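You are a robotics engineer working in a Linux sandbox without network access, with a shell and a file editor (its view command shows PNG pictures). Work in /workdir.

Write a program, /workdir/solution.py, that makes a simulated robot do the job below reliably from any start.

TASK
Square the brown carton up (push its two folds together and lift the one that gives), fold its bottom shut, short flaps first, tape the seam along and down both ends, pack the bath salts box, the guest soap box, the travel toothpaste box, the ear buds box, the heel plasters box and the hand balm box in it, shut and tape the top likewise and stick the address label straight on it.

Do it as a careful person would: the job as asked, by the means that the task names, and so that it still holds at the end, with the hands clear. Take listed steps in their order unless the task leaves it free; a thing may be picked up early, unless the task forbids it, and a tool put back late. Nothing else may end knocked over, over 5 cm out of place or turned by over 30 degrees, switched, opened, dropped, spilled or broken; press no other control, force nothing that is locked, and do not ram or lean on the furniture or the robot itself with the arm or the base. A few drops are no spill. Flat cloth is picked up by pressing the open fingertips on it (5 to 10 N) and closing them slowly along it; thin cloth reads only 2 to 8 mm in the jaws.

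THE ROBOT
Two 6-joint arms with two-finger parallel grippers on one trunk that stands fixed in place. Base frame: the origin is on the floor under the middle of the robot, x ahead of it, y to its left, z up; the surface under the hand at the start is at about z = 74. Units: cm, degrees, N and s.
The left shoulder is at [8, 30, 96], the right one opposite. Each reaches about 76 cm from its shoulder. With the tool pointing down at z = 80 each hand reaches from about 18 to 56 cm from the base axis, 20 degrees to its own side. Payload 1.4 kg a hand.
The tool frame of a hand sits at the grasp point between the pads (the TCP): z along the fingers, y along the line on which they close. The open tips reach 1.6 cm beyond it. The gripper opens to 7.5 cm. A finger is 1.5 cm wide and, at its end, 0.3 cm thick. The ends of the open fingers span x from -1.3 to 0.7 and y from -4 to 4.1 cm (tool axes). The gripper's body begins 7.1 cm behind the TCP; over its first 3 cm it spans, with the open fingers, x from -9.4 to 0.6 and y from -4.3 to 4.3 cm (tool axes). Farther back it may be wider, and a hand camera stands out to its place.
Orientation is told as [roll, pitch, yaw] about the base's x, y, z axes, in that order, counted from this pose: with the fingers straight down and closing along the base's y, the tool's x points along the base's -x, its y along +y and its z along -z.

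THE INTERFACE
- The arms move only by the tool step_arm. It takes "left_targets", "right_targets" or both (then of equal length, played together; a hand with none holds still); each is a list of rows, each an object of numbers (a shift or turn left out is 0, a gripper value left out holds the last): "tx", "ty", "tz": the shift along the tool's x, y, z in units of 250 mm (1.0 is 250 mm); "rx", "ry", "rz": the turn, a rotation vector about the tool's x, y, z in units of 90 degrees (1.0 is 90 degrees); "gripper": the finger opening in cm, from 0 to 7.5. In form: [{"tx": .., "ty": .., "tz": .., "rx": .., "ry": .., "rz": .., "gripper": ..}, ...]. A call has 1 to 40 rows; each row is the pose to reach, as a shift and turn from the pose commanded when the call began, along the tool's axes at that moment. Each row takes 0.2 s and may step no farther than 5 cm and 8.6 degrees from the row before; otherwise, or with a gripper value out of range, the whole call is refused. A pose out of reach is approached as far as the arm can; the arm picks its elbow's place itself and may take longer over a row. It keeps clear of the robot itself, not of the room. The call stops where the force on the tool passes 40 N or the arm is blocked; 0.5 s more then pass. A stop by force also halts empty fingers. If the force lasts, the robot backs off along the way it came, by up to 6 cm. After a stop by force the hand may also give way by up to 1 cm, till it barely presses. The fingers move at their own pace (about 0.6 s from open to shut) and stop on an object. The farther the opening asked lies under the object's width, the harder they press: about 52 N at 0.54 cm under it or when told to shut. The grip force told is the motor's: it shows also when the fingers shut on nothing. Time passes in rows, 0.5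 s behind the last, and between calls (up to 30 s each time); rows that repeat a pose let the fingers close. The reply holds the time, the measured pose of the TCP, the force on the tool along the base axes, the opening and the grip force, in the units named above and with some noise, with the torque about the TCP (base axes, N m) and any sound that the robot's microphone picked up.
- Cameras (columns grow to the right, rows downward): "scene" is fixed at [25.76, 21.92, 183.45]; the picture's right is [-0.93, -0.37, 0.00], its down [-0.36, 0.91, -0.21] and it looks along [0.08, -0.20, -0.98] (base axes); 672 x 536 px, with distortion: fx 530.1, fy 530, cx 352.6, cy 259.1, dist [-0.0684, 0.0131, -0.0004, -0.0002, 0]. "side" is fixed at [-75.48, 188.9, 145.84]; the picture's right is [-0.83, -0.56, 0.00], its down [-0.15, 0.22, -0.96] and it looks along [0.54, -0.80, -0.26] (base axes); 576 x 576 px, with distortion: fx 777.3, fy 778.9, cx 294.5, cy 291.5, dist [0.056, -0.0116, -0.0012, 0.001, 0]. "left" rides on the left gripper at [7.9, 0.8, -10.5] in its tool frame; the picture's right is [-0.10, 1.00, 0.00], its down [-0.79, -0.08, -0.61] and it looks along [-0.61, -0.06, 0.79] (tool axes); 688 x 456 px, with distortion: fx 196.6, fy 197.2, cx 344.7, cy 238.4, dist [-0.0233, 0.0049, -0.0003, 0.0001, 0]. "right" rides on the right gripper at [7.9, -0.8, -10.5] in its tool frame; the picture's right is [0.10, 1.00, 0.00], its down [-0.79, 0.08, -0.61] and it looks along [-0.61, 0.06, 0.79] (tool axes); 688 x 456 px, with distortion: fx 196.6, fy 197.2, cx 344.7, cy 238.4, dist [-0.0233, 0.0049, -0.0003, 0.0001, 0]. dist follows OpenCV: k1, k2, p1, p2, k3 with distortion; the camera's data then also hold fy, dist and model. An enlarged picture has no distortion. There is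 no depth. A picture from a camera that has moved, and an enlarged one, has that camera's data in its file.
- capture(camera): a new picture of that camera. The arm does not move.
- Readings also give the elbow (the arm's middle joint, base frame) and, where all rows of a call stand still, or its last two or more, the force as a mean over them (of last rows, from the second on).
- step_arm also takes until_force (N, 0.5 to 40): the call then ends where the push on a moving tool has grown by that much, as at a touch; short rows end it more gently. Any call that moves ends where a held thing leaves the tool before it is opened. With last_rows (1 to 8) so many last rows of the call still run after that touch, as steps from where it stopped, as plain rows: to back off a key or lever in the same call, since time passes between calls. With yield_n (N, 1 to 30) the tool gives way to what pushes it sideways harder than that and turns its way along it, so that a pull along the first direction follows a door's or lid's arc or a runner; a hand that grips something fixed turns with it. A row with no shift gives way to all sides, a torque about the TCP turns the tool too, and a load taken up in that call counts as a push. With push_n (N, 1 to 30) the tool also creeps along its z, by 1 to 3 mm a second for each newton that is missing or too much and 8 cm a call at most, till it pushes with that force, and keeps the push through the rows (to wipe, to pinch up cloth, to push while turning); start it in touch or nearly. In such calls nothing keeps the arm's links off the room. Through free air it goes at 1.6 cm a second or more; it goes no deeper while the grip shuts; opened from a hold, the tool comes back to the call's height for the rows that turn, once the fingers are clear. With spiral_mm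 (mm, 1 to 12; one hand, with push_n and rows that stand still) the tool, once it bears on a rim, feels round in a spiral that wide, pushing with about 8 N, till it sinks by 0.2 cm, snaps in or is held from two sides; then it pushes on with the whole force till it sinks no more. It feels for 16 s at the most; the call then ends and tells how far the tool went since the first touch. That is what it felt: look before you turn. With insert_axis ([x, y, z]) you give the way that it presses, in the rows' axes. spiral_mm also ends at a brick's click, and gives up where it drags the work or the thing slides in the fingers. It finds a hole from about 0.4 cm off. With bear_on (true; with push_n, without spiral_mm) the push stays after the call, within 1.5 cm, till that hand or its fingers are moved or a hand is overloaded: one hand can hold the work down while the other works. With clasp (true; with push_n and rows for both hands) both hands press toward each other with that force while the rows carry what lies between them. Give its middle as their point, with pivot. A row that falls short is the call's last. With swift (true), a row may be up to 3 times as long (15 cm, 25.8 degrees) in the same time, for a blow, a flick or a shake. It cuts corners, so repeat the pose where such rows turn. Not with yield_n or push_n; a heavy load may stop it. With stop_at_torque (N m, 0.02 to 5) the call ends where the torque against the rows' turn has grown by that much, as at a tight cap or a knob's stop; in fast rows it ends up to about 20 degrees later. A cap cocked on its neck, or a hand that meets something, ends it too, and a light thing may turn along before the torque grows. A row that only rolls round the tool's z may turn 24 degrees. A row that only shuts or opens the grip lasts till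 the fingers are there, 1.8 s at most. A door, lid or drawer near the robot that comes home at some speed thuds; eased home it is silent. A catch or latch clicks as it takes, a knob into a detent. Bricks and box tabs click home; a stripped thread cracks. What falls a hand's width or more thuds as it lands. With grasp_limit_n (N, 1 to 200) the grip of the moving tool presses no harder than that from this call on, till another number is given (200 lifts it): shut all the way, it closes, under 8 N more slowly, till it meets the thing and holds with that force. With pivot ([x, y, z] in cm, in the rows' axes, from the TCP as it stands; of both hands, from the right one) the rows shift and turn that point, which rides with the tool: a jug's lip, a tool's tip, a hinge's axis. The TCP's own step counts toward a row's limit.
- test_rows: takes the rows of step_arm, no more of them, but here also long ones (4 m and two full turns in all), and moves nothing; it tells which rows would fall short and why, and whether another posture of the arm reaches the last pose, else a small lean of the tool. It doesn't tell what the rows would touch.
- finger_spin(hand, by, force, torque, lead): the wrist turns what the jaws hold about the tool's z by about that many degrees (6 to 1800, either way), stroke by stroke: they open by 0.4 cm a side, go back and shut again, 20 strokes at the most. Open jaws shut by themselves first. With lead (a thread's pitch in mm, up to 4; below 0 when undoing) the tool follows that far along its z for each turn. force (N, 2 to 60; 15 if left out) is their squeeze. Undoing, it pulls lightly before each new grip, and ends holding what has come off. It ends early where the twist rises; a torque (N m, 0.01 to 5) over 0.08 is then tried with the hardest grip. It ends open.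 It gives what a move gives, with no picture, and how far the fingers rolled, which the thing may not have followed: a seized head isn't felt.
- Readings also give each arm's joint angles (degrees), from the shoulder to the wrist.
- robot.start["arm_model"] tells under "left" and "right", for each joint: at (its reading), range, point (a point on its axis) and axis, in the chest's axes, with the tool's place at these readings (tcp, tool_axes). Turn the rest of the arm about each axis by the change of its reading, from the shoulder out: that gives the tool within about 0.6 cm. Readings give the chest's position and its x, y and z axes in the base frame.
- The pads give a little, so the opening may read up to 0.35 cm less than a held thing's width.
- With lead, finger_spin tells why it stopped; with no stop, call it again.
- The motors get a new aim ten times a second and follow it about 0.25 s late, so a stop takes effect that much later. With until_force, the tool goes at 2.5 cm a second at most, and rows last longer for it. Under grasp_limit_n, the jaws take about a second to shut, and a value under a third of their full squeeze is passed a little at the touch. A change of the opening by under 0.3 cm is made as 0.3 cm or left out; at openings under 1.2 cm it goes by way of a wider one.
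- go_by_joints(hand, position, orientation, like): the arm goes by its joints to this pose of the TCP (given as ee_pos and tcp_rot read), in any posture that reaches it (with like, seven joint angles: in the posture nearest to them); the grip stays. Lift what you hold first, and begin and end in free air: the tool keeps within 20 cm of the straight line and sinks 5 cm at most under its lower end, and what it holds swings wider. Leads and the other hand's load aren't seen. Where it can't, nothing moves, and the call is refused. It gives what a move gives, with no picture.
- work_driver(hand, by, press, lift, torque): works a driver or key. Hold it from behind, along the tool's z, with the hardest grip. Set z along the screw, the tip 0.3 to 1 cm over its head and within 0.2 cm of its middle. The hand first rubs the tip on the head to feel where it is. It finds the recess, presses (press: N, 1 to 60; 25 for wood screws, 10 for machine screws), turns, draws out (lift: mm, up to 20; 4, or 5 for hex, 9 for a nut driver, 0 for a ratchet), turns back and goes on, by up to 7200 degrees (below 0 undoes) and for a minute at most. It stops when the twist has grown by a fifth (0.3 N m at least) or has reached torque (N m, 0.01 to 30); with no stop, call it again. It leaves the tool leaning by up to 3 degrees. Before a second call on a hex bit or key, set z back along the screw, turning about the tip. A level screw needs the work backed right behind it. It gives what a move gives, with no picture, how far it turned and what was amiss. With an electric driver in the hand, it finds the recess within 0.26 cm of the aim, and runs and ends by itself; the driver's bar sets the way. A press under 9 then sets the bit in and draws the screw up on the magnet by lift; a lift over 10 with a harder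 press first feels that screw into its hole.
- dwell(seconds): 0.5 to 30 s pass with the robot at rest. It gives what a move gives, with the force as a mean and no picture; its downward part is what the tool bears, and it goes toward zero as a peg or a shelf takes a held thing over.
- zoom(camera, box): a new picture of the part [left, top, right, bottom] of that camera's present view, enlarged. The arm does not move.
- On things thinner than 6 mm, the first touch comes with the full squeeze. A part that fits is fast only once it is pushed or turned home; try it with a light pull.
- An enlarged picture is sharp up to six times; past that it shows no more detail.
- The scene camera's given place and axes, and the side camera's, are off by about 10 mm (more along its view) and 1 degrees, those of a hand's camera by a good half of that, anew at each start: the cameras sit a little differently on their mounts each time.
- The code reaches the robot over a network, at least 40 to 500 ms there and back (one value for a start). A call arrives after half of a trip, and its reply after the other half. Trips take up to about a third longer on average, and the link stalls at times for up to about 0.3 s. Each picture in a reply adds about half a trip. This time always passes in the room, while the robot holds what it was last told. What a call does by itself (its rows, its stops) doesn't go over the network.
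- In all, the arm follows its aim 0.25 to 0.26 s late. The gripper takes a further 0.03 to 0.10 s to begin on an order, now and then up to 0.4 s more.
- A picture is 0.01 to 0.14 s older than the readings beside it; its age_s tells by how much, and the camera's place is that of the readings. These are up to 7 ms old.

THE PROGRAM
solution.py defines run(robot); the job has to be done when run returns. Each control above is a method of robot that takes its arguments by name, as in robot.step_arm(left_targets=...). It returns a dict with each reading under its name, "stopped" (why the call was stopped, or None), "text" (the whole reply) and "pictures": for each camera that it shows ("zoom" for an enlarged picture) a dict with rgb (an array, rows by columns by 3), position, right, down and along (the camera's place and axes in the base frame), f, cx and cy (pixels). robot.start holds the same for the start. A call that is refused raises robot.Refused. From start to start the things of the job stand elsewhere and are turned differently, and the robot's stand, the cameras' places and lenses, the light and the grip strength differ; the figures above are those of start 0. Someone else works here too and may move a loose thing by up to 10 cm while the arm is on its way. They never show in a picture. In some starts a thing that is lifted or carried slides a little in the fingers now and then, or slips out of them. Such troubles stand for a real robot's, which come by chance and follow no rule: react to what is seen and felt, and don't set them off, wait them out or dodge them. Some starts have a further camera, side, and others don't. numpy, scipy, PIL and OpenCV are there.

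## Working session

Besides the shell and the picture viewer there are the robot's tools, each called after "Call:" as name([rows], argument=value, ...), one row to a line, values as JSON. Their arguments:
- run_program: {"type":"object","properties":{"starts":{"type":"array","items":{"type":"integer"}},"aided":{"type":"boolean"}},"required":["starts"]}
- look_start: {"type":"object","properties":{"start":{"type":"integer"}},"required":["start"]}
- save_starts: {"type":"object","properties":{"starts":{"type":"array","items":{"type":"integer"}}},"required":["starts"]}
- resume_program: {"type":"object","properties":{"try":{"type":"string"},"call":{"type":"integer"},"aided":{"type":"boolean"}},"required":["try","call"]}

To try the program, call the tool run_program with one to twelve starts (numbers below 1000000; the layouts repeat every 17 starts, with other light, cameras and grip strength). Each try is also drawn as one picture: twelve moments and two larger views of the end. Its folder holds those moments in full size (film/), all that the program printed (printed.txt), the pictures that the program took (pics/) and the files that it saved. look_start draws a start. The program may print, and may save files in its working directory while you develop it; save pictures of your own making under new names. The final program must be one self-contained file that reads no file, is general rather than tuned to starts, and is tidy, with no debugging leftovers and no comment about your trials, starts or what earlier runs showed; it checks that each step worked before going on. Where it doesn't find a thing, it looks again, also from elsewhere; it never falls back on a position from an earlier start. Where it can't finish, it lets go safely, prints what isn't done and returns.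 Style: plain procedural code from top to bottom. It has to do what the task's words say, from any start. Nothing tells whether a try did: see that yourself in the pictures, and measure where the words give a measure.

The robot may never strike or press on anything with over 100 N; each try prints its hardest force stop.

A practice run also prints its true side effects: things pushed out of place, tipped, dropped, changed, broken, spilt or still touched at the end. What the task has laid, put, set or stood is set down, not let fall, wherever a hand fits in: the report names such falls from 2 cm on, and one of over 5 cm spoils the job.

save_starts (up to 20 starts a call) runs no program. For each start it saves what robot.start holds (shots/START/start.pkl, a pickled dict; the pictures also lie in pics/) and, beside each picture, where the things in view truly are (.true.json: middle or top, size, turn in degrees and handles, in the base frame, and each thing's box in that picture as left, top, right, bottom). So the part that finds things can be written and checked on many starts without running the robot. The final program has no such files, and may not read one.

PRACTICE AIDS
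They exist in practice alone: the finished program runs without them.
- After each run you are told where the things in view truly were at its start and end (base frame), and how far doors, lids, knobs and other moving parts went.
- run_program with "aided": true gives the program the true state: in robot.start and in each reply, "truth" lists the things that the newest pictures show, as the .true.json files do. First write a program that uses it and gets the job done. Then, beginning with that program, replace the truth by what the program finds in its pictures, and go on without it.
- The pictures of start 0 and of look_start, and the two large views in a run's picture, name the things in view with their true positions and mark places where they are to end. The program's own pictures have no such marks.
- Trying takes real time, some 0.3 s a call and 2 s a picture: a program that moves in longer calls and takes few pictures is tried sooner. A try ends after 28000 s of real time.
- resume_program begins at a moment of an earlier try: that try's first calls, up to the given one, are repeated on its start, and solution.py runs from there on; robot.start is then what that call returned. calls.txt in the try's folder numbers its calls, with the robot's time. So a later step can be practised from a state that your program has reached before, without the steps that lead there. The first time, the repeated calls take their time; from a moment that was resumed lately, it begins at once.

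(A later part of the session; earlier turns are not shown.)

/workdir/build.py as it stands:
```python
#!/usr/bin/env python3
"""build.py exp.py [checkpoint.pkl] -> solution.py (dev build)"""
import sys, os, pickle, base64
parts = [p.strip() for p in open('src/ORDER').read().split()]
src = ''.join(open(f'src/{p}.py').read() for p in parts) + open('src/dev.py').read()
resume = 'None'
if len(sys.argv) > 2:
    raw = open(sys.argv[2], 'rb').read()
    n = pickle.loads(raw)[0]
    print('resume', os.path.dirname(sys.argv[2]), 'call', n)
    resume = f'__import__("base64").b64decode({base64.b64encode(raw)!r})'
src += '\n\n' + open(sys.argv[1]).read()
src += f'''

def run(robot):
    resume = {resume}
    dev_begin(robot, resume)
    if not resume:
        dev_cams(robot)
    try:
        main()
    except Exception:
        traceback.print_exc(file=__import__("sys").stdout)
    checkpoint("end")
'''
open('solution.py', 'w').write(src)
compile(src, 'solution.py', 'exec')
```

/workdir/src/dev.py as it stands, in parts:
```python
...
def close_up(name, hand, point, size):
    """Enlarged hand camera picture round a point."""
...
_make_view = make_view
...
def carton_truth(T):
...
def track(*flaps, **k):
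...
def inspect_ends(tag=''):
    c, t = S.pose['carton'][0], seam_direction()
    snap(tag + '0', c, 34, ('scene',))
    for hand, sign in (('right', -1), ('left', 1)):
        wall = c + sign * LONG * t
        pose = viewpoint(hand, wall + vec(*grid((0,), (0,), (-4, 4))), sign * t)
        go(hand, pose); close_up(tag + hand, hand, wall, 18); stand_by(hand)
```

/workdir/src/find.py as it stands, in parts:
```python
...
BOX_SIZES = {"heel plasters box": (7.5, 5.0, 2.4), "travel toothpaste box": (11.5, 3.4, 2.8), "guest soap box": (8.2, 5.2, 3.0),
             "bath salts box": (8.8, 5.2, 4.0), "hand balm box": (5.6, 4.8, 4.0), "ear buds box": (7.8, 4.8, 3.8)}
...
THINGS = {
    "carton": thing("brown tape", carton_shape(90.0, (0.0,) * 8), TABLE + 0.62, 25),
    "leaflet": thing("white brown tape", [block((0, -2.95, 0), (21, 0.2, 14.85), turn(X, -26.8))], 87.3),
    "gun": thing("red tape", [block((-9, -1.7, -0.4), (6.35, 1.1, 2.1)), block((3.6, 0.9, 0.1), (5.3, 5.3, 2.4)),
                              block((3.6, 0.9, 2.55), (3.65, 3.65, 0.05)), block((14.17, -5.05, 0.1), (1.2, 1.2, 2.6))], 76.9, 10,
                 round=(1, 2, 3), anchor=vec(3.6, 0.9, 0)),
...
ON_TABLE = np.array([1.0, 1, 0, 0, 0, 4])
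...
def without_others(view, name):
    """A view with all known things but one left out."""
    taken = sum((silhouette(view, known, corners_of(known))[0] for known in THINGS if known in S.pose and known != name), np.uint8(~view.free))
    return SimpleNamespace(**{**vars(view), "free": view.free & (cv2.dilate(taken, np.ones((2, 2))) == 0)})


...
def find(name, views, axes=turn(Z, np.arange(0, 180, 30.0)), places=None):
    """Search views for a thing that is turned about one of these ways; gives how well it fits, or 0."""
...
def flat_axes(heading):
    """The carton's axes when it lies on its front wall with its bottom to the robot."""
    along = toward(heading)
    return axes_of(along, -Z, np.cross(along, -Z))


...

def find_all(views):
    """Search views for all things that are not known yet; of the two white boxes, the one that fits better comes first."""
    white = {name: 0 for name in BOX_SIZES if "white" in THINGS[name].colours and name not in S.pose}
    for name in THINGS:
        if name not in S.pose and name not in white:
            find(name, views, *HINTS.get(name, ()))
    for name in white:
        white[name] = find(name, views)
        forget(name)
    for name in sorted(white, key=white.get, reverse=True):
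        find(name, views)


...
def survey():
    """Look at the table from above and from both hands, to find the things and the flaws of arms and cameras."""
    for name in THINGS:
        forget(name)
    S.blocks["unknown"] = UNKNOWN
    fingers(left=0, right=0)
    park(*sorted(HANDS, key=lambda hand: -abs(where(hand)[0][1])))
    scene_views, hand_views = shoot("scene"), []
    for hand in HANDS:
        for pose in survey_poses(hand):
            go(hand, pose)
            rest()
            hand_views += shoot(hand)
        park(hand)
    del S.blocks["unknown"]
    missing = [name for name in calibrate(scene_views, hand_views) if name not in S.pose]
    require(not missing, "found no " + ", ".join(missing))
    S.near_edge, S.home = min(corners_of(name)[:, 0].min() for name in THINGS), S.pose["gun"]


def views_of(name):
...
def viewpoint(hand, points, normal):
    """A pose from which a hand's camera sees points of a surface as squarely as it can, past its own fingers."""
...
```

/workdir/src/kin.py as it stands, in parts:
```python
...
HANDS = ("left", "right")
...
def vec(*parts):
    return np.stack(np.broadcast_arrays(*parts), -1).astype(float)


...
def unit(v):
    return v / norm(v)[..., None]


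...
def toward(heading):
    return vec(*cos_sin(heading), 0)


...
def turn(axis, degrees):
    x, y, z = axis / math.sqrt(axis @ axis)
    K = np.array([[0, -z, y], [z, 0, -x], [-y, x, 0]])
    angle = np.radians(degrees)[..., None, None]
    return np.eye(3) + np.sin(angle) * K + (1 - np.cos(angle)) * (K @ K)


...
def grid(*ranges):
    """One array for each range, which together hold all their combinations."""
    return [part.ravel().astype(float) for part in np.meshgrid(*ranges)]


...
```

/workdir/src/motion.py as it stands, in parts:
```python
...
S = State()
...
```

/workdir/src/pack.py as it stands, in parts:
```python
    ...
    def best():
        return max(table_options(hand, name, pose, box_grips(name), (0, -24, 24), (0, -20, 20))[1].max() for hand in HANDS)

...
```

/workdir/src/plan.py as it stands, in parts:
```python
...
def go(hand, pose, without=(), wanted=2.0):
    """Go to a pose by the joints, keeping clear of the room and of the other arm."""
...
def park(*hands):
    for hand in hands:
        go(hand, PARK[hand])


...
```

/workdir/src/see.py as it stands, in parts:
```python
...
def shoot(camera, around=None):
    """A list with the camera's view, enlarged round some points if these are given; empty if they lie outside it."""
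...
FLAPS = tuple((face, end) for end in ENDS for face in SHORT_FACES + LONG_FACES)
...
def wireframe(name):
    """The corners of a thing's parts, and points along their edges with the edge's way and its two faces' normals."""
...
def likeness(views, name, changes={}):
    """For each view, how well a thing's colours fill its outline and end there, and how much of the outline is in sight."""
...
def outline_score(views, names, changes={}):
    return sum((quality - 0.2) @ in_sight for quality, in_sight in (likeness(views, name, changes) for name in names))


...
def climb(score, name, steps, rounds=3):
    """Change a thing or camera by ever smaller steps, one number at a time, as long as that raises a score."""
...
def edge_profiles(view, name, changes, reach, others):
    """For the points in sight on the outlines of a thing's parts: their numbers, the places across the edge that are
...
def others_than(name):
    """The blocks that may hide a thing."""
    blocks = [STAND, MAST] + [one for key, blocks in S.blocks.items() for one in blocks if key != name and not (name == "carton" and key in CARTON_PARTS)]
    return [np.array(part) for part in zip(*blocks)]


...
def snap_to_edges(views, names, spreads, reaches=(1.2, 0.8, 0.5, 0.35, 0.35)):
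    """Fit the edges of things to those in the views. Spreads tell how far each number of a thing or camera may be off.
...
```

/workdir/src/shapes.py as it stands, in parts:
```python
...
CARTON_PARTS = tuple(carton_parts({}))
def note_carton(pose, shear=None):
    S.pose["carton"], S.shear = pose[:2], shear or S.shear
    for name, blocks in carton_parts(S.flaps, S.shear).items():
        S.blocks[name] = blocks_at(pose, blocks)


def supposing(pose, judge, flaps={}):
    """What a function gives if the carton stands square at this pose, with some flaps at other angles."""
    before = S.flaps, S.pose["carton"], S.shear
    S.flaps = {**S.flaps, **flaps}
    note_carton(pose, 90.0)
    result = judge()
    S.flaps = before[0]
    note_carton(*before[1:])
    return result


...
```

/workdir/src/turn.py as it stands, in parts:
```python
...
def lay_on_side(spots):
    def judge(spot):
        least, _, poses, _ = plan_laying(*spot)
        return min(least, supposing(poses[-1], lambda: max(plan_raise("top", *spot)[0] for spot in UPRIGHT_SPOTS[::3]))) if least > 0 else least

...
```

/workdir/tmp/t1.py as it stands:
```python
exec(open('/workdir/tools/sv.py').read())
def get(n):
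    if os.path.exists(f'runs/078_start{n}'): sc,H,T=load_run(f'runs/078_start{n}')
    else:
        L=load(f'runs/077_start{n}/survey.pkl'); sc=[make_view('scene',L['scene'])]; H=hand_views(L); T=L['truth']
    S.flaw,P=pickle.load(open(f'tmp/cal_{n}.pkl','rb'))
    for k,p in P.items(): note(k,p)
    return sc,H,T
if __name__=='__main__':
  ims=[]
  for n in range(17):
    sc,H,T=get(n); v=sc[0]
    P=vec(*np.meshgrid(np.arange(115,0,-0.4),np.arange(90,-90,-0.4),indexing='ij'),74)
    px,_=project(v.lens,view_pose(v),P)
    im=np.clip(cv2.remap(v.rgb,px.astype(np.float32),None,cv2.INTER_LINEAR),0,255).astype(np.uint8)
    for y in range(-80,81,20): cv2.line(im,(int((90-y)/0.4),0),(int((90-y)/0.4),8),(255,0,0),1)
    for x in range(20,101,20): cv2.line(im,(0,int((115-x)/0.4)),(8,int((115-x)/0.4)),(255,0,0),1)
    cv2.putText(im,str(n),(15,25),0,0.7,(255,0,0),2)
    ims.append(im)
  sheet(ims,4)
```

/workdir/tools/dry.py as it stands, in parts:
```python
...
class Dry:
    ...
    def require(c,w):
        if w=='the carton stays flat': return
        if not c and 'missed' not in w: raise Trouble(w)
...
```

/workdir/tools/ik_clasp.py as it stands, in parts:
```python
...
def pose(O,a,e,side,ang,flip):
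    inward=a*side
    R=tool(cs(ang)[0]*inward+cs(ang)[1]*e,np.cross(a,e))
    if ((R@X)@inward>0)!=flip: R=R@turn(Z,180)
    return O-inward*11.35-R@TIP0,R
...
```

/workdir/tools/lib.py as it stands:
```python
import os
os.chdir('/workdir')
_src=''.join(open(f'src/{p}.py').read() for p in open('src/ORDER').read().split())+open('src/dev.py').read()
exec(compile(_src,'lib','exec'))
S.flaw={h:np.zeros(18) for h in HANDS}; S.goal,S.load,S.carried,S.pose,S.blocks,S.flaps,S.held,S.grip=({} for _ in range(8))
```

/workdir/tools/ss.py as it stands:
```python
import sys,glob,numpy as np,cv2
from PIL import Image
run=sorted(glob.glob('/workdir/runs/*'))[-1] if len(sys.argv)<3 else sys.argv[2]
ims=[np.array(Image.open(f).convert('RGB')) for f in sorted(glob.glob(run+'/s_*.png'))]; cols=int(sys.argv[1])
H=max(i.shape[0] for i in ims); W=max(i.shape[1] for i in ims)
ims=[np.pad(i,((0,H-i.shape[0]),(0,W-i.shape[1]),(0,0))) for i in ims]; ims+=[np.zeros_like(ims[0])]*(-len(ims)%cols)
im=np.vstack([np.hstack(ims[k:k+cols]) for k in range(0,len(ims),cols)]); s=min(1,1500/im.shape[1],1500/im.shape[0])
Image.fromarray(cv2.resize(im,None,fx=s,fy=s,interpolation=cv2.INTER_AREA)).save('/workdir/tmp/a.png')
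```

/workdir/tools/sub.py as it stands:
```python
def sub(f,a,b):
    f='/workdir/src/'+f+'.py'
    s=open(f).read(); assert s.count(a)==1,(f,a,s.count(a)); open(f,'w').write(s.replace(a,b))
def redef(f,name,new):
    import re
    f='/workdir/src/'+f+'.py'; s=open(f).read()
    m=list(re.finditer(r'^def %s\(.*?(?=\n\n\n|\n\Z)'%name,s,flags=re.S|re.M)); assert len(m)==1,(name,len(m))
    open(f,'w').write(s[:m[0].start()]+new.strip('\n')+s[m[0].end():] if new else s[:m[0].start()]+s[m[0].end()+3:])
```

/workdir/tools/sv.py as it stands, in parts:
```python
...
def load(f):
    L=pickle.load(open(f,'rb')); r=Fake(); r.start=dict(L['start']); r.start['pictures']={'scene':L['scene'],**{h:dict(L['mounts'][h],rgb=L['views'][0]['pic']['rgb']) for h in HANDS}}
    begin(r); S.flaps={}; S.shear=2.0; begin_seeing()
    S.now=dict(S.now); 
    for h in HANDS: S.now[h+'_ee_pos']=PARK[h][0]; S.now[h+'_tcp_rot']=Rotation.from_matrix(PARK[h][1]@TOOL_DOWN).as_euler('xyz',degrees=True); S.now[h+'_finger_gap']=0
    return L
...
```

Call:
resume_program(try="runs/093_start5", call=787, aided=true)

```text
start 5: the program ran to its end; ended at 1930 s after 45 calls; force stops 0; side effects: parcel back top is still touched; parcel front top is still touched; parcel gun is still touched; picture: runs/095_start5/film.png
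truly, at the start (base frame, cm): brown carton middle [50.3, 3.5, 74.2], turned -90.0 degrees; bath salts box middle [52.3, 31.6, 76.0], turned -140.0 degrees; brown carton inside top [45.8, 3.5, 81.8], turned -90.0 degrees; guest soap box middle [43.6, 20.6, 75.5], turned 149.0 degrees; travel toothpaste box middle [70.2, 3.2, 75.4], turned -93.0 degrees; ear buds box middle [60.4, -30.4, 75.9], turned 28.0 degrees; heel plasters box middle [54.5, 46.1, 75.2], turned -149.0 degrees; hand balm box middle [46.7, -31.2, 76.0], turned -75.0 degrees; address label middle [69.8, 25.5, 81.5], turned -74.0 degrees; brown carton back bottom flap middle [41.3, -11.5, 75.1], turned to 0.0 degrees (shut 90.0, open 0.0); brown carton right bottom flap middle [41.7, -15.0, 74.4], turned to -0.0 degrees (shut 90.0, open 0.0); brown carton back wall middle [50.2, -11.5, 75.1], turned to 178.0 degrees (shut 90.0, open 0.0); brown carton front bottom flap middle [41.4, 3.5, 74.2], turned to 0.0 degrees (shut 90.0, open 0.0); brown carton left bottom flap middle [41.8, 7.0, 74.8], turned to 0.0 degrees (shut 90.0, open 0.0); brown carton left wall middle [50.3, 7.0, 74.8], turned to 2.0 degrees (shut 90.0, open 0.0); brown carton back top flap middle [59.1, -11.5, 75.1], turned to 0.0 degrees (shut 90.0, open 0.0)
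truly, at the end (base frame, cm): brown carton middle [53.0, -7.4, 79.2], turned -38.0 degrees; bath salts box middle [48.8, -10.5, 76.6], turned -39.0 degrees; guest soap box middle [52.7, -19.0, 76.2], turned 136.0 degrees; travel toothpaste box middle [42.9, -13.6, 76.2], turned 145.0 degrees; ear buds box middle [49.8, -11.6, 80.4], turned 51.0 degrees; heel plasters box middle [56.3, -14.9, 75.9], turned 139.0 degrees; address label middle [69.8, 25.5, 81.5], turned -74.0 degrees; brown carton left top flap middle [42.8, -9.0, 83.9], turned to 90.0 degrees (shut 90.0, open 0.0); brown carton front top flap middle [50.7, -10.4, 84.3], turned to 90.3 degrees (shut 90.0, open 0.0); brown carton back top flap middle [46.3, -16.8, 84.3], turned to 90.3 degrees (shut 90.0, open 0.0); brown carton left wall middle [39.7, -6.8, 79.2], turned to 88.0 degrees (shut 90.0, open 0.0); red tape gun middle [56.7, -19.8, 100.6], turned -32.0 degrees; brown carton left bottom flap middle [42.8, -9.0, 74.5], turned to 89.7 degrees (shut 90.0, open 0.0); brown carton back wall middle [44.0, -19.9, 79.2], turned to 92.0 degrees (shut 90.0, open 0.0); brown carton front bottom flap middle [50.7, -10.4, 74.2], turned to 90.0 degrees (shut 90.0, open 0.0); brown carton back bottom flap middle [46.3, -16.8, 74.2], turned to 90.0 degrees (shut 90.0, open 0.0)
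truly, parts that move: brown carton back bottom flap turns from 90 (shut) to 0 (open) degrees: 0 at the start, 0 to 90.3 on the way, 90 at the end; brown carton right bottom flap turns from 90 (shut) to 0 (open) degrees: -0 at the start, -0 to 90.6 on the way, 89.7 at the end; brown carton back wall turns from 90 (shut) to 0 (open) degrees: 178 at the start, 92 to 178 on the way, 92 at the end; brown carton front bottom flap turns from 90 (shut) to 0 (open) degrees: 0 at the start, 0 to 90.3 on the way, 90 at the end; brown carton left bottom flap turns from 90 (shut) to 0 (open) degrees: 0 at the start, 0 to 90.1 on the way, 89.7 at the end; brown carton left wall turns from 90 (shut) to 0 (open) degrees: 2 at the start, 2 to 88 on the way, 88 at the end; brown carton back top flap turns from 90 (shut) to 0 (open) degrees: 0 at the start, -4.1 to 90.3 on the way, 90.3 at the end; brown carton front top flap turns from 90 (shut) to 0 (open) degrees: -0.1 at the start, -0.1 to 90.3 on the way, 90.3 at the end
789 SEEN gun -0.1,0.2,-2 moved 0.2
793 SEEN gun 0.1,-0.0,1 moved 0.3
800 INHAND gun prior [-0.2 -0.1  0.5] seen [-0.3 -0.2  0.4] turned 4.6
802 TRACK true [ 48.5 -13.7  79.2] hd -38 up [0. 0. 1.] th 88 bt=53 ft=34 lt=88 rt=89 | prior (-0.0,-0.0,-0.0) hd 0.0 sh 0  | seen (-0.0,0.1,0.0) hd 0.2 sh 0  0.88
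== checkpoint a at call 807 t=1904.3
808  roller [-12.5   0.2  -6.5] b=9 C [53.0, [ 7. -2. -4.]
810  roller [-12.1   0.2  -6.7] b=9 C [53.0, [ 8. -2. -4.]
  [call 811 heard: rip]
812  roller [-11.8   0.2  -6.7] b=9 C [53.0, [ 5. -3. -4.]
  [call 816 heard: snap, rip]
816  roller [-11.8   0.2  -5.2] b=9 C [53.0, [ 3. -5. -9.]
818  roller [-12.    0.2  -3. ] b=9 C [53.0, [ 4. -2. -7.]
820  roller [-12.3   0.2  -2.8] b=9 C [53.0, [ 4. -0. -6.]
822  roller [-12.6   0.3  -0.8] b=9 C [53.0, [-5.  1. -7.]
824  roller [-10.4   0.2   0.3] b=9 C [53.0, [ 5.  0. -1.]
  [call 826 heard: rip]
826  roller [-10.3  -0.2   0.2] b=10 C [53.0 [ 2. -1.  1.]
828  roller [-10.4  -0.3   0. ] b=10 C [53.0 [ 1. -0.  3.]
  [call 830 heard: rip]
830  roller [-7.8 -0.1  0.1] b=11 C [53.0, - [ 6. -1.  2.]
== checkpoint end at call 832 t=1929.7
```

```bash
cd /workdir && python3 tools/ss.py 1
```

```text
(no output)
```

View /workdir/tmp/a.png

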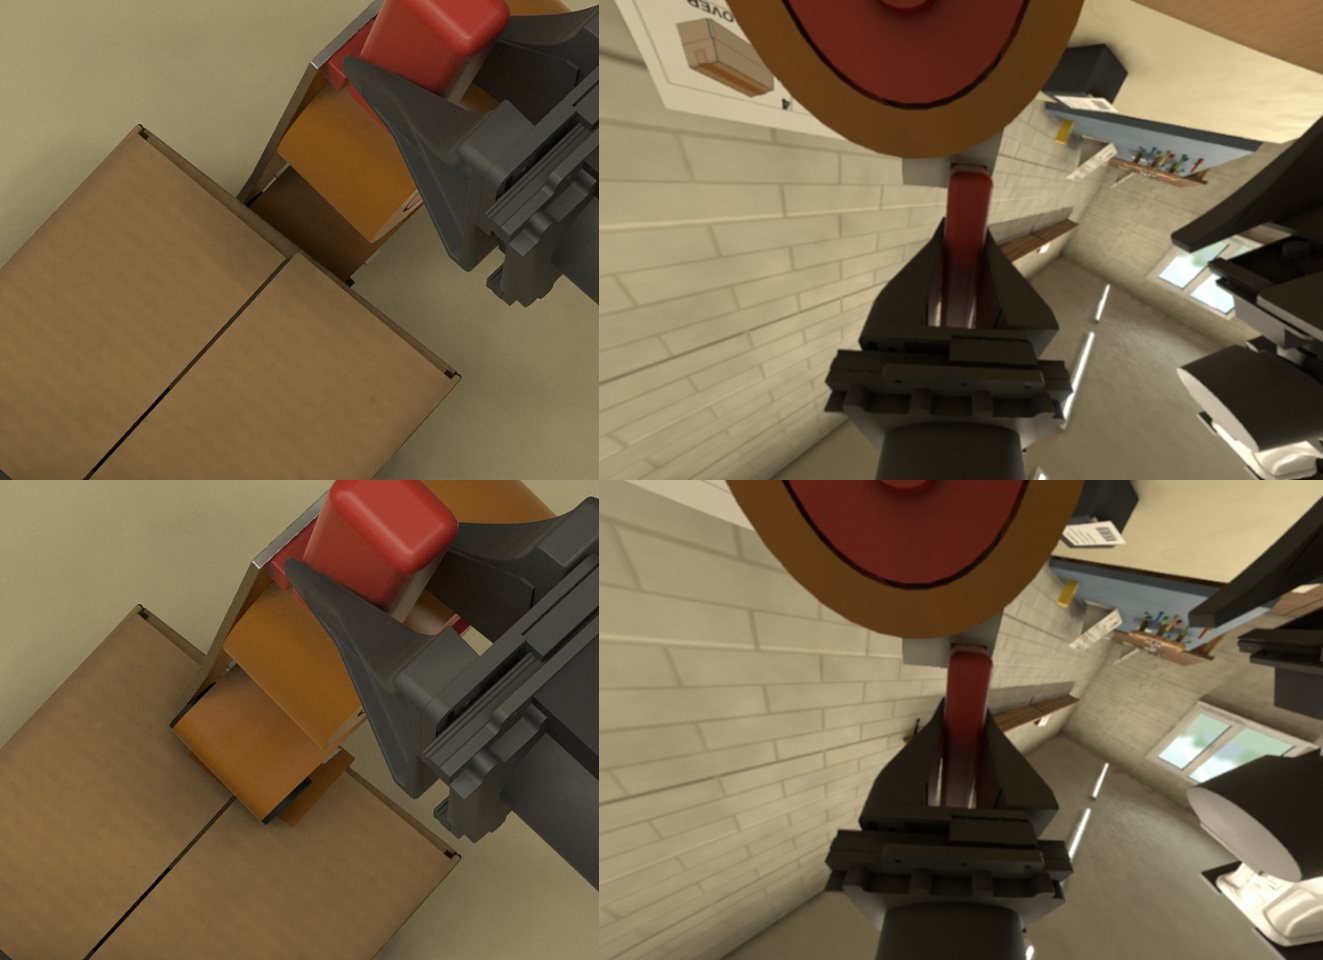

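```bash
cd /workdir && cat > exp/i1.py <<'EOF'
def main():
    track(); inspect_ends()
    c=S.pose['leaflet'][0]
    go('left',viewpoint('left',c+vec(*grid((0,),(-10,10),(-6,6))),unit(vec(-1,0,0.4)))); close_up('z','left',c,48)
EOF
python3 build.py exp/i1.py runs/093_start5/ck_22.pkl; ls runs/*/*leaf* tmp/*leaf* 2>/dev/null | head
```

```text
resume runs/093_start5 call 884
```

Call:
resume_program(try="runs/093_start5", call=884, aided=true)

```text
start 5: the program ran to its end; ended at 2168 s after 16 calls; force stops 0; side effects: none; picture: runs/096_start5/film.png
truly, at the start (base frame, cm): brown carton middle [50.3, 3.5, 74.2], turned -90.0 degrees; bath salts box middle [52.3, 31.6, 76.0], turned -140.0 degrees; brown carton inside top [45.8, 3.5, 81.8], turned -90.0 degrees; guest soap box middle [43.6, 20.6, 75.5], turned 149.0 degrees; travel toothpaste box middle [70.2, 3.2, 75.4], turned -93.0 degrees; ear buds box middle [60.4, -30.4, 75.9], turned 28.0 degrees; heel plasters box middle [54.5, 46.1, 75.2], turned -149.0 degrees; hand balm box middle [46.7, -31.2, 76.0], turned -75.0 degrees; address label middle [69.8, 25.5, 81.5], turned -74.0 degrees; brown carton back bottom flap middle [41.3, -11.5, 75.1], turned to 0.0 degrees (shut 90.0, open 0.0); brown carton right bottom flap middle [41.7, -15.0, 74.4], turned to -0.0 degrees (shut 90.0, open 0.0); brown carton back wall middle [50.2, -11.5, 75.1], turned to 178.0 degrees (shut 90.0, open 0.0); brown carton front bottom flap middle [41.4, 3.5, 74.2], turned to 0.0 degrees (shut 90.0, open 0.0); brown carton left bottom flap middle [41.8, 7.0, 74.8], turned to 0.0 degrees (shut 90.0, open 0.0); brown carton left wall middle [50.3, 7.0, 74.8], turned to 2.0 degrees (shut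 90.0, open 0.0); brown carton back top flap middle [59.1, -11.5, 75.1], turned to 0.0 degrees (shut 90.0, open 0.0)
truly, at the end (base frame, cm): brown carton middle [50.2, -3.0, 79.2], turned -32.0 degrees; address label middle [48.3, -6.7, 84.5], turned -123.0 degrees; brown carton back top flap middle [44.4, -13.1, 84.3], turned to 90.2 degrees (shut 90.0, open 0.0); brown carton back wall middle [42.4, -16.3, 79.2], turned to 92.0 degrees (shut 90.0, open 0.0); red tape gun middle [50.9, -45.2, 76.9], turned 3.0 degrees; brown carton right top flap middle [52.5, -13.7, 83.9], turned to 90.0 degrees (shut 90.0, open 0.0); brown carton left top flap middle [40.1, -5.7, 83.9], turned to 90.0 degrees (shut 90.0, open 0.0); brown carton right wall middle [55.8, -15.6, 79.2], turned to 88.0 degrees (shut 90.0, open 0.0); brown carton front top flap middle [48.1, -6.3, 84.3], turned to 90.3 degrees (shut 90.0, open 0.0); brown carton left wall middle [36.8, -3.7, 79.2], turned to 88.0 degrees (shut 90.0, open 0.0); brown carton left bottom flap middle [40.1, -5.7, 74.5], turned to 89.7 degrees (shut 90.0, open 0.0); brown carton front bottom flap middle [48.1, -6.3, 74.2], turned to 90.0 degrees (shut 90.0, open 0.0); label feeder middle [72.3, 26.2, 77.7], turned -74.0 degrees
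truly, parts that move: brown carton back bottom flap turns from 90 (shut) to 0 (open) degrees: 0 at the start, 0 to 90 on the way, 90 at the end; brown carton right bottom flap turns from 90 (shut) to 0 (open) degrees: -0 at the start, -0 to 89.7 on the way, 89.7 at the end; brown carton back wall turns from 90 (shut) to 0 (open) degrees: 178 at the start, 92 to 178 on the way, 92 at the end; brown carton front bottom flap turns from 90 (shut) to 0 (open) degrees: 0 at the start, 0 to 90 on the way, 90 at the end; brown carton left bottom flap turns from 90 (shut) to 0 (open) degrees: 0 at the start, 0 to 89.7 on the way, 89.7 at the end; brown carton left wall turns from 90 (shut) to 0 (open) degrees: 2 at the start, 2 to 88 on the way, 88 at the end; brown carton back top flap turns from 90 (shut) to 0 (open) degrees: 0 at the start, 0 to 90.2 on the way, 90.2 at the end; brown carton right top flap turns from 90 (shut) to 0 (open) degrees: 90 at the start, 90 to 90 on the way, 90 at the end
887 TRACK true [46.3 -9.6 79.2] hd -32 up [-0. -0.  1.] th 88 bb=90 bt=90 fb=90 ft=90 lb=90 lt=90 rt=90 | prior (2.2,-4.0,-0.0) hd -5.7 sh 0  | seen (-0.0,-0.0,0.0) hd 0.2 sh 0  0.73
Traceback (most recent call last):
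  File "solution.py", line 2701, in run
    main()
    ~~~~^^
  File "solution.py", line 2692, in main
    go('left',viewpoint('left',c+vec(*grid((0,),(-10,10),(-6,6))),unit(vec(-1,0,0.4)))); close_up('z','left',c,48)
    ~~^^^^^^^^^^^^^^^^^^^^^^^^^^^^^^^^^^^^^^^^^^^^^^^^^^^^^^^^^^^^^^^^^^^^^^^^^^^^^^^^^
  File "solution.py", line 632, in go
    require(slack(hand, pose) > -2, "a place is out of reach")
    ~~~~~~~^^^^^^^^^^^^^^^^^^^^^^^^^^^^^^^^^^^^^^^^^^^^^^^^^^^
  File "solution.py", line 191, in require
    raise Trouble(complaint)
<run_path>.Trouble: a place is out of reach
== checkpoint end at call 900 t=2168.4
```

```bash
cd /workdir && python3 tools/ss.py 2
```

```text
(no output)
```

View /workdir/tmp/a.png

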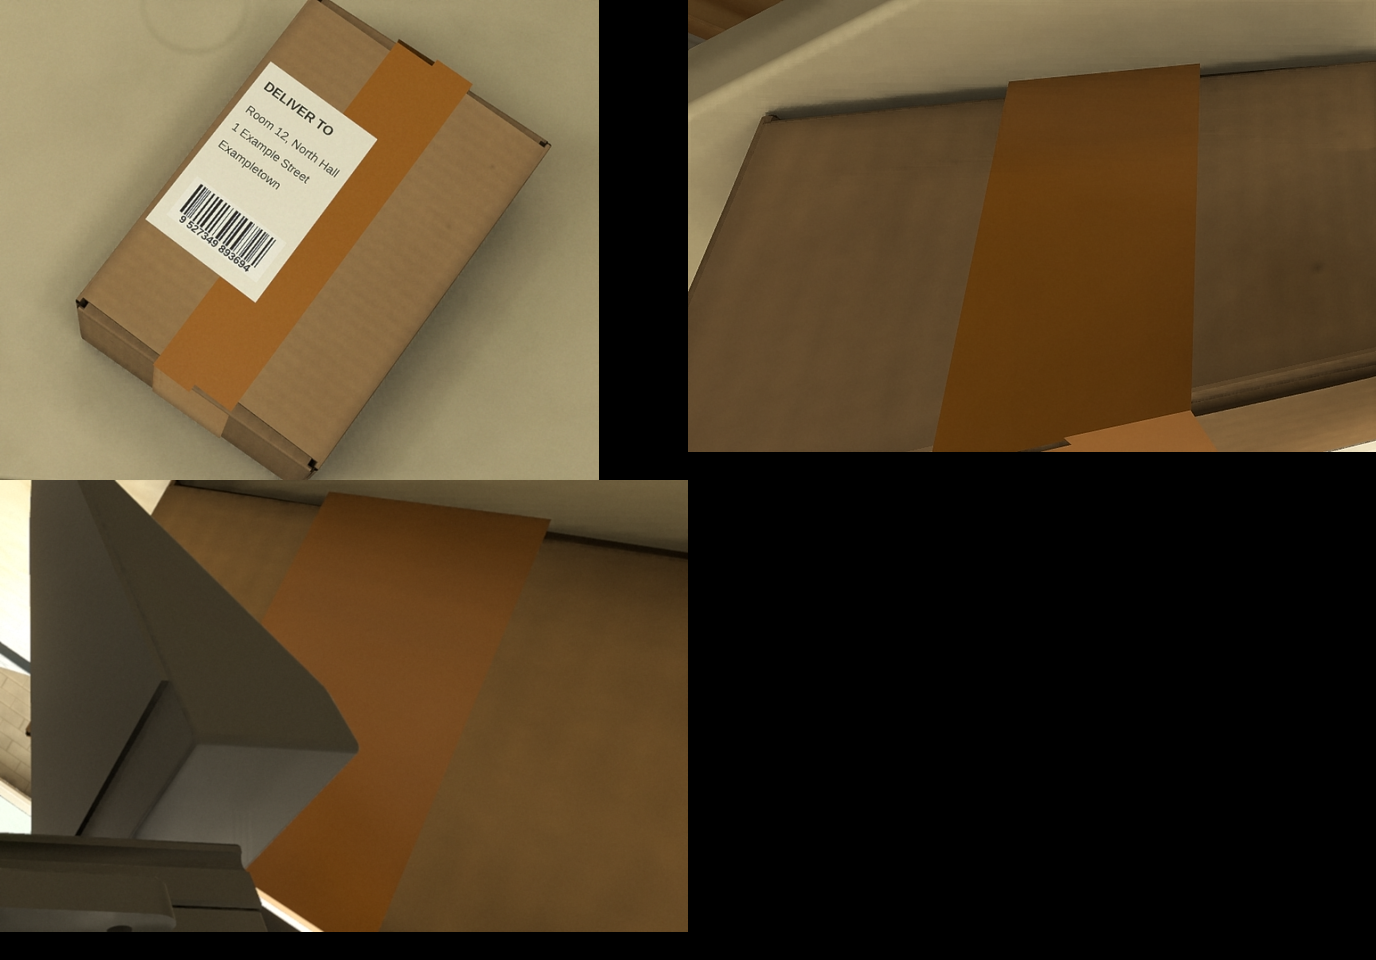

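```bash
cd /workdir && export OMP_NUM_THREADS=1 OPENBLAS_NUM_THREADS=1 && cat > tmp/t9.py <<'EOF'
exec(open('/workdir/tmp/t1.py').read().split("if __name__")[0])
A={}
for n in range(17):
    sc,H,T=get(n)
    for name in list(BOX_SIZES)+['gun','label']:
        v=[without_others(sc[0],name)]
        q,s=likeness(v,name)[:,0]
        A.setdefault(name,[]).append((q,s,max(likeness(v,name,{name:3*toward(a)})[0,0] for a in range(0,360,90))))
for k,a in A.items():
    a=np.array(a); a=a[a[:,1]>0.3]; print(k,len(a),'true',np.sort(a[:,0])[[0,1,len(a)//2]],'off3',np.sort(a[:,2])[[len(a)//2,-1]])
EOF
python3 tmp/t9.py; sed -n 20,60p src/kin.py | grep "^def\|^[A-Z]"; grep "^def" src/kin.py | tail -22 | tr '\n' ' '
```

```text
heel plasters box 15 true [0.55 0.63 0.74] off3 [0.32 0.41]
travel toothpaste box 16 true [0.41 0.42 0.53] off3 [0.26 0.38]
guest soap box 17 true [0.23 0.58 0.7 ] off3 [0.33 0.42]
bath salts box 16 true [0.54 0.59 0.67] off3 [0.35 0.45]
hand balm box 10 true [0.59 0.6  0.63] off3 [0.26 0.5 ]
ear buds box 16 true [0.44 0.45 0.53] off3 [0.25 0.32]
gun 17 true [0.49 0.51 0.54] off3 [0.38 0.43]
label 17 true [0.83 0.87 0.9 ] off3 [0.47 0.53]
TOOL_DOWN = np.diag([-1.0, 1.0, -1.0])
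WRIST_TO_TCP = np.array([4.4, 0.0, 16.635])
JOINT_LOW = np.array([-140.0, -88.0, 22.0, -88.0, -88.0, -118.0])
JOINT_HIGH = np.array([140.0, 118.0, 175.0, 88.0, 88.0, 118.0])
JOINT_STIFFNESS = np.array([80.0, 80.0, 80.0, 11.0, 11.0, 11.0])
JOINT_LAG = np.array([0.24, 0.55, 0.55, 0.5, 0.45, 0.4])
def vec(*parts):
def norm(v):
def unit(v):
def apply(R, v):
def transposed(R):
def cos_sin(degrees):
def toward(heading):
def heading_of(direction):
def wrap(degrees, period=360.0):
def toward(heading): def heading_of(direction): def wrap(degrees, period=360.0): def turn(axis, degrees): def rotvec(R): def from_rotvec(v): def angle_between(A, B): def axes_of(x, y, z): def compose(a, b): def invert(a): def point_of(pose, point): def shifted(pose, by): def grid(*ranges): def pick(pose, k): def rpy(roll, pitch, yaw): def tool(along, closing): def aim(heading, lean, roll=0.0): def arm_base(hand): def arm_chain(hand, q): def forward(hand, q): def inverse(hand, p, R): def jacobian(hand, q): 
```

```bash
cd /workdir && export OMP_NUM_THREADS=1 OPENBLAS_NUM_THREADS=1 && cat > /tmp/e.py <<'EOF'
exec(open('/workdir/tools/sub.py').read())
redef('find','track','''
def carton_state():
    return S.pose["carton"], S.shear, dict(S.flaps)


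def suppose(state):
    pose, shear, S.flaps = state
    note_carton(pose, shear)


def swing_flap(views, flap):
    """Set a flap to the angle at which the views show its edges best."""
    others, now = others_than("carton"), S.flaps.get(flap, 0.0)
    own = wireframe("carton")[1][0] == 3 + CARTON_PARTS.index(flap)

    def support(angle):
        change = np.r_[np.zeros(7), [(angle - now) * (one == flap) for one in FLAPS]]
        profiles = [edge_profiles(view, "carton", {"carton": change}, 0.4, others) for view in views]
        contrast = np.concatenate([contrast[own[k], 4:-4].max(1) for k, _, contrast, _, _ in profiles])
        return (contrast / (contrast + 0.08) - 0.45).sum() - abs(angle - now) / 25

    S.flaps[flap] = max(np.r_[now, np.arange(-10.0, 101, 4)], key=support)


def fit_carton(flaps):
    """How well the carton fits new views of it, and its state."""
    views = views_of("carton")
    climb(lambda changes: outline_score(views, ["carton"], changes), "carton", np.r_[1.5 * ON_TABLE, 6.0])
    snap_to_edges(views, ["carton"], {"carton": np.r_[2 * ON_TABLE, 8.0, np.zeros(8)]}, (1.2, 0.8, 0.5))
    for flap in flaps:
        swing_flap(views, flap)
    spread = np.r_[2 * ON_TABLE, 8.0, [5.0 * (flap in flaps) for flap in FLAPS]]
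    return snap_to_edges(views, ["carton"], {"carton": spread}, (0.5, 0.35, 0.35))["carton"], carton_state()


def track(*flaps):
    """Look anew at the carton: its place, its shear and the angles of these flaps.

    If it is not as expected, search for it on any side: from here, and then with the arms out of the way."""
    expected = carton_state()
    fits = [fit_carton(flaps)]
    for hands in ((), HANDS):
        if max(fit for fit, _ in fits) < 0.6:
            suppose(expected)
            park(*hands)
            views = [view for camera in S.wide for view in shoot(camera)]
            for state in (expected, S.seen):
                suppose(state)
                if find("carton", views, RESTING if S.shear > 55 else flat_axes(np.arange(-180, 0, 15.0))):
                    fits.append(fit_carton(flaps))
    fit, state = max(fits, key=lambda one: one[0])
    suppose(state if fit > 0.45 else expected)
    require(fit > 0.45, "the carton is not to be made out")
    S.seen = state
    return fit
''')
sub('find','''def find_all(views):''','''RESTING = np.concatenate([turn(Z, np.arange(0, 360, 30.0)) @ R for R in (np.eye(3), turn(X, 180), turn(X, -90), turn(Y, 90))])


def find_all(views):''')
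sub('find','''.min() for name in THINGS), S.pose["gun"]
''','''.min() for name in THINGS), S.pose["gun"]
    S.seen = carton_state()
''')
redef('shapes','supposing','''
def supposing(pose, judge, flaps={}):
    """What a function gives if the carton stands square at this pose, with some flaps at other angles."""
    before = carton_state()
    suppose((pose, 90.0, {**S.flaps, **flaps}))
    try:
        return judge()
    finally:
        suppose(before)
''')
s=open('/workdir/src/find.py').read()
a=s.index('def carton_state'); b=s.index('def swing_flap'); part=s[a:b]
open('/workdir/src/find.py','w').write(s[:a]+s[b:])
sub('shapes','def supposing(',part+'def supposing(')
EOF
python3 /tmp/e.py; cat > tools/tr.py <<'EOF'
"""offline replay of recorded carton tracks"""
exec(open('/workdir/tools/lib.py').read())
import glob,sys,copy
def load_rec(f):
    global views_of
    L=pickle.load(open(f,'rb')); S.__dict__.update(copy.deepcopy(L['prior'])); S.robot=None
    V=[]
    for r in L['rec'][:3]:
        S.now=r['now']; V.append(_make_view(r['camera'],dict(r['pic'],rgb=cv2.imdecode(r['pic']['rgb'],1))))
    views_of=lambda name:V
    return L,V,carton_truth(L['truth'])
EOF
cat > tmp/t9.py <<'EOF'
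exec(open('/workdir/tools/tr.py').read())
for f in sorted(glob.glob('runs/083_start5/rec*track.pkl')+glob.glob('runs/093_start5/rec*track.pkl'),key=lambda f:f[-14:]):
    if not pickle.load(open(f,'rb'))['flaps']: continue
    out=[]
    for off in (None,0,45,90):
        L,V,true=load_rec(f); t=time.time()
        if off is not None: S.flaps.update({k:off for k in L['flaps']})
        fit,_=fit_carton(L['flaps']); out.append(f"{fit:.2f} "+' '.join(f"{S.flaps[k]:.0f}" for k in L['flaps']))
    print(f[5:8],f[-14:-10],len(V),[true[2].get(k) for k in L['flaps']],'|'.join(out),round(time.time()-t,1))
EOF
python3 tmp/t9.py
```

```text
083 0286 3 [46.4, 52.6] 0.91 44 53|0.84 43 14|0.91 44 53|0.91 44 53 0.8
083 0301 3 [93.6, 94.0] 0.92 93 94|0.93 93 94|0.92 93 94|0.92 93 94 1.0
083 0357 3 [None, 53.2] 0.93 30 53|0.93 30 53|0.93 30 53|0.93 30 53 1.0
083 0372 2 [31.8, 53.2] 0.96 30 52|0.96 30 52|0.96 30 52|0.96 30 52 0.5
083 0406 3 [90.3, 90.3] 0.76 48 78|0.76 48 78|0.83 48 78|0.76 48 78 1.0
093 0713 3 [None, 48.8] 0.89 49 49|0.90 49 49|0.89 49 49|0.90 49 49 1.0
093 0728 3 [None, 87.1] 0.92 78 86|0.92 78 86|0.92 78 86|0.92 78 86 0.9
093 0787 3 [52.7, None] 0.81 52 35|0.85 54 35|0.85 54 35|0.85 54 35 0.9
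093 0802 2 [52.7, 34.4] 0.88 52 33|0.86 54 33|0.86 54 33|0.88 52 33 0.6
093 0836 3 [90.3, 90.3] 0.72 74 74|0.72 74 74|0.74 69 74|0.72 74 74 0.8
```

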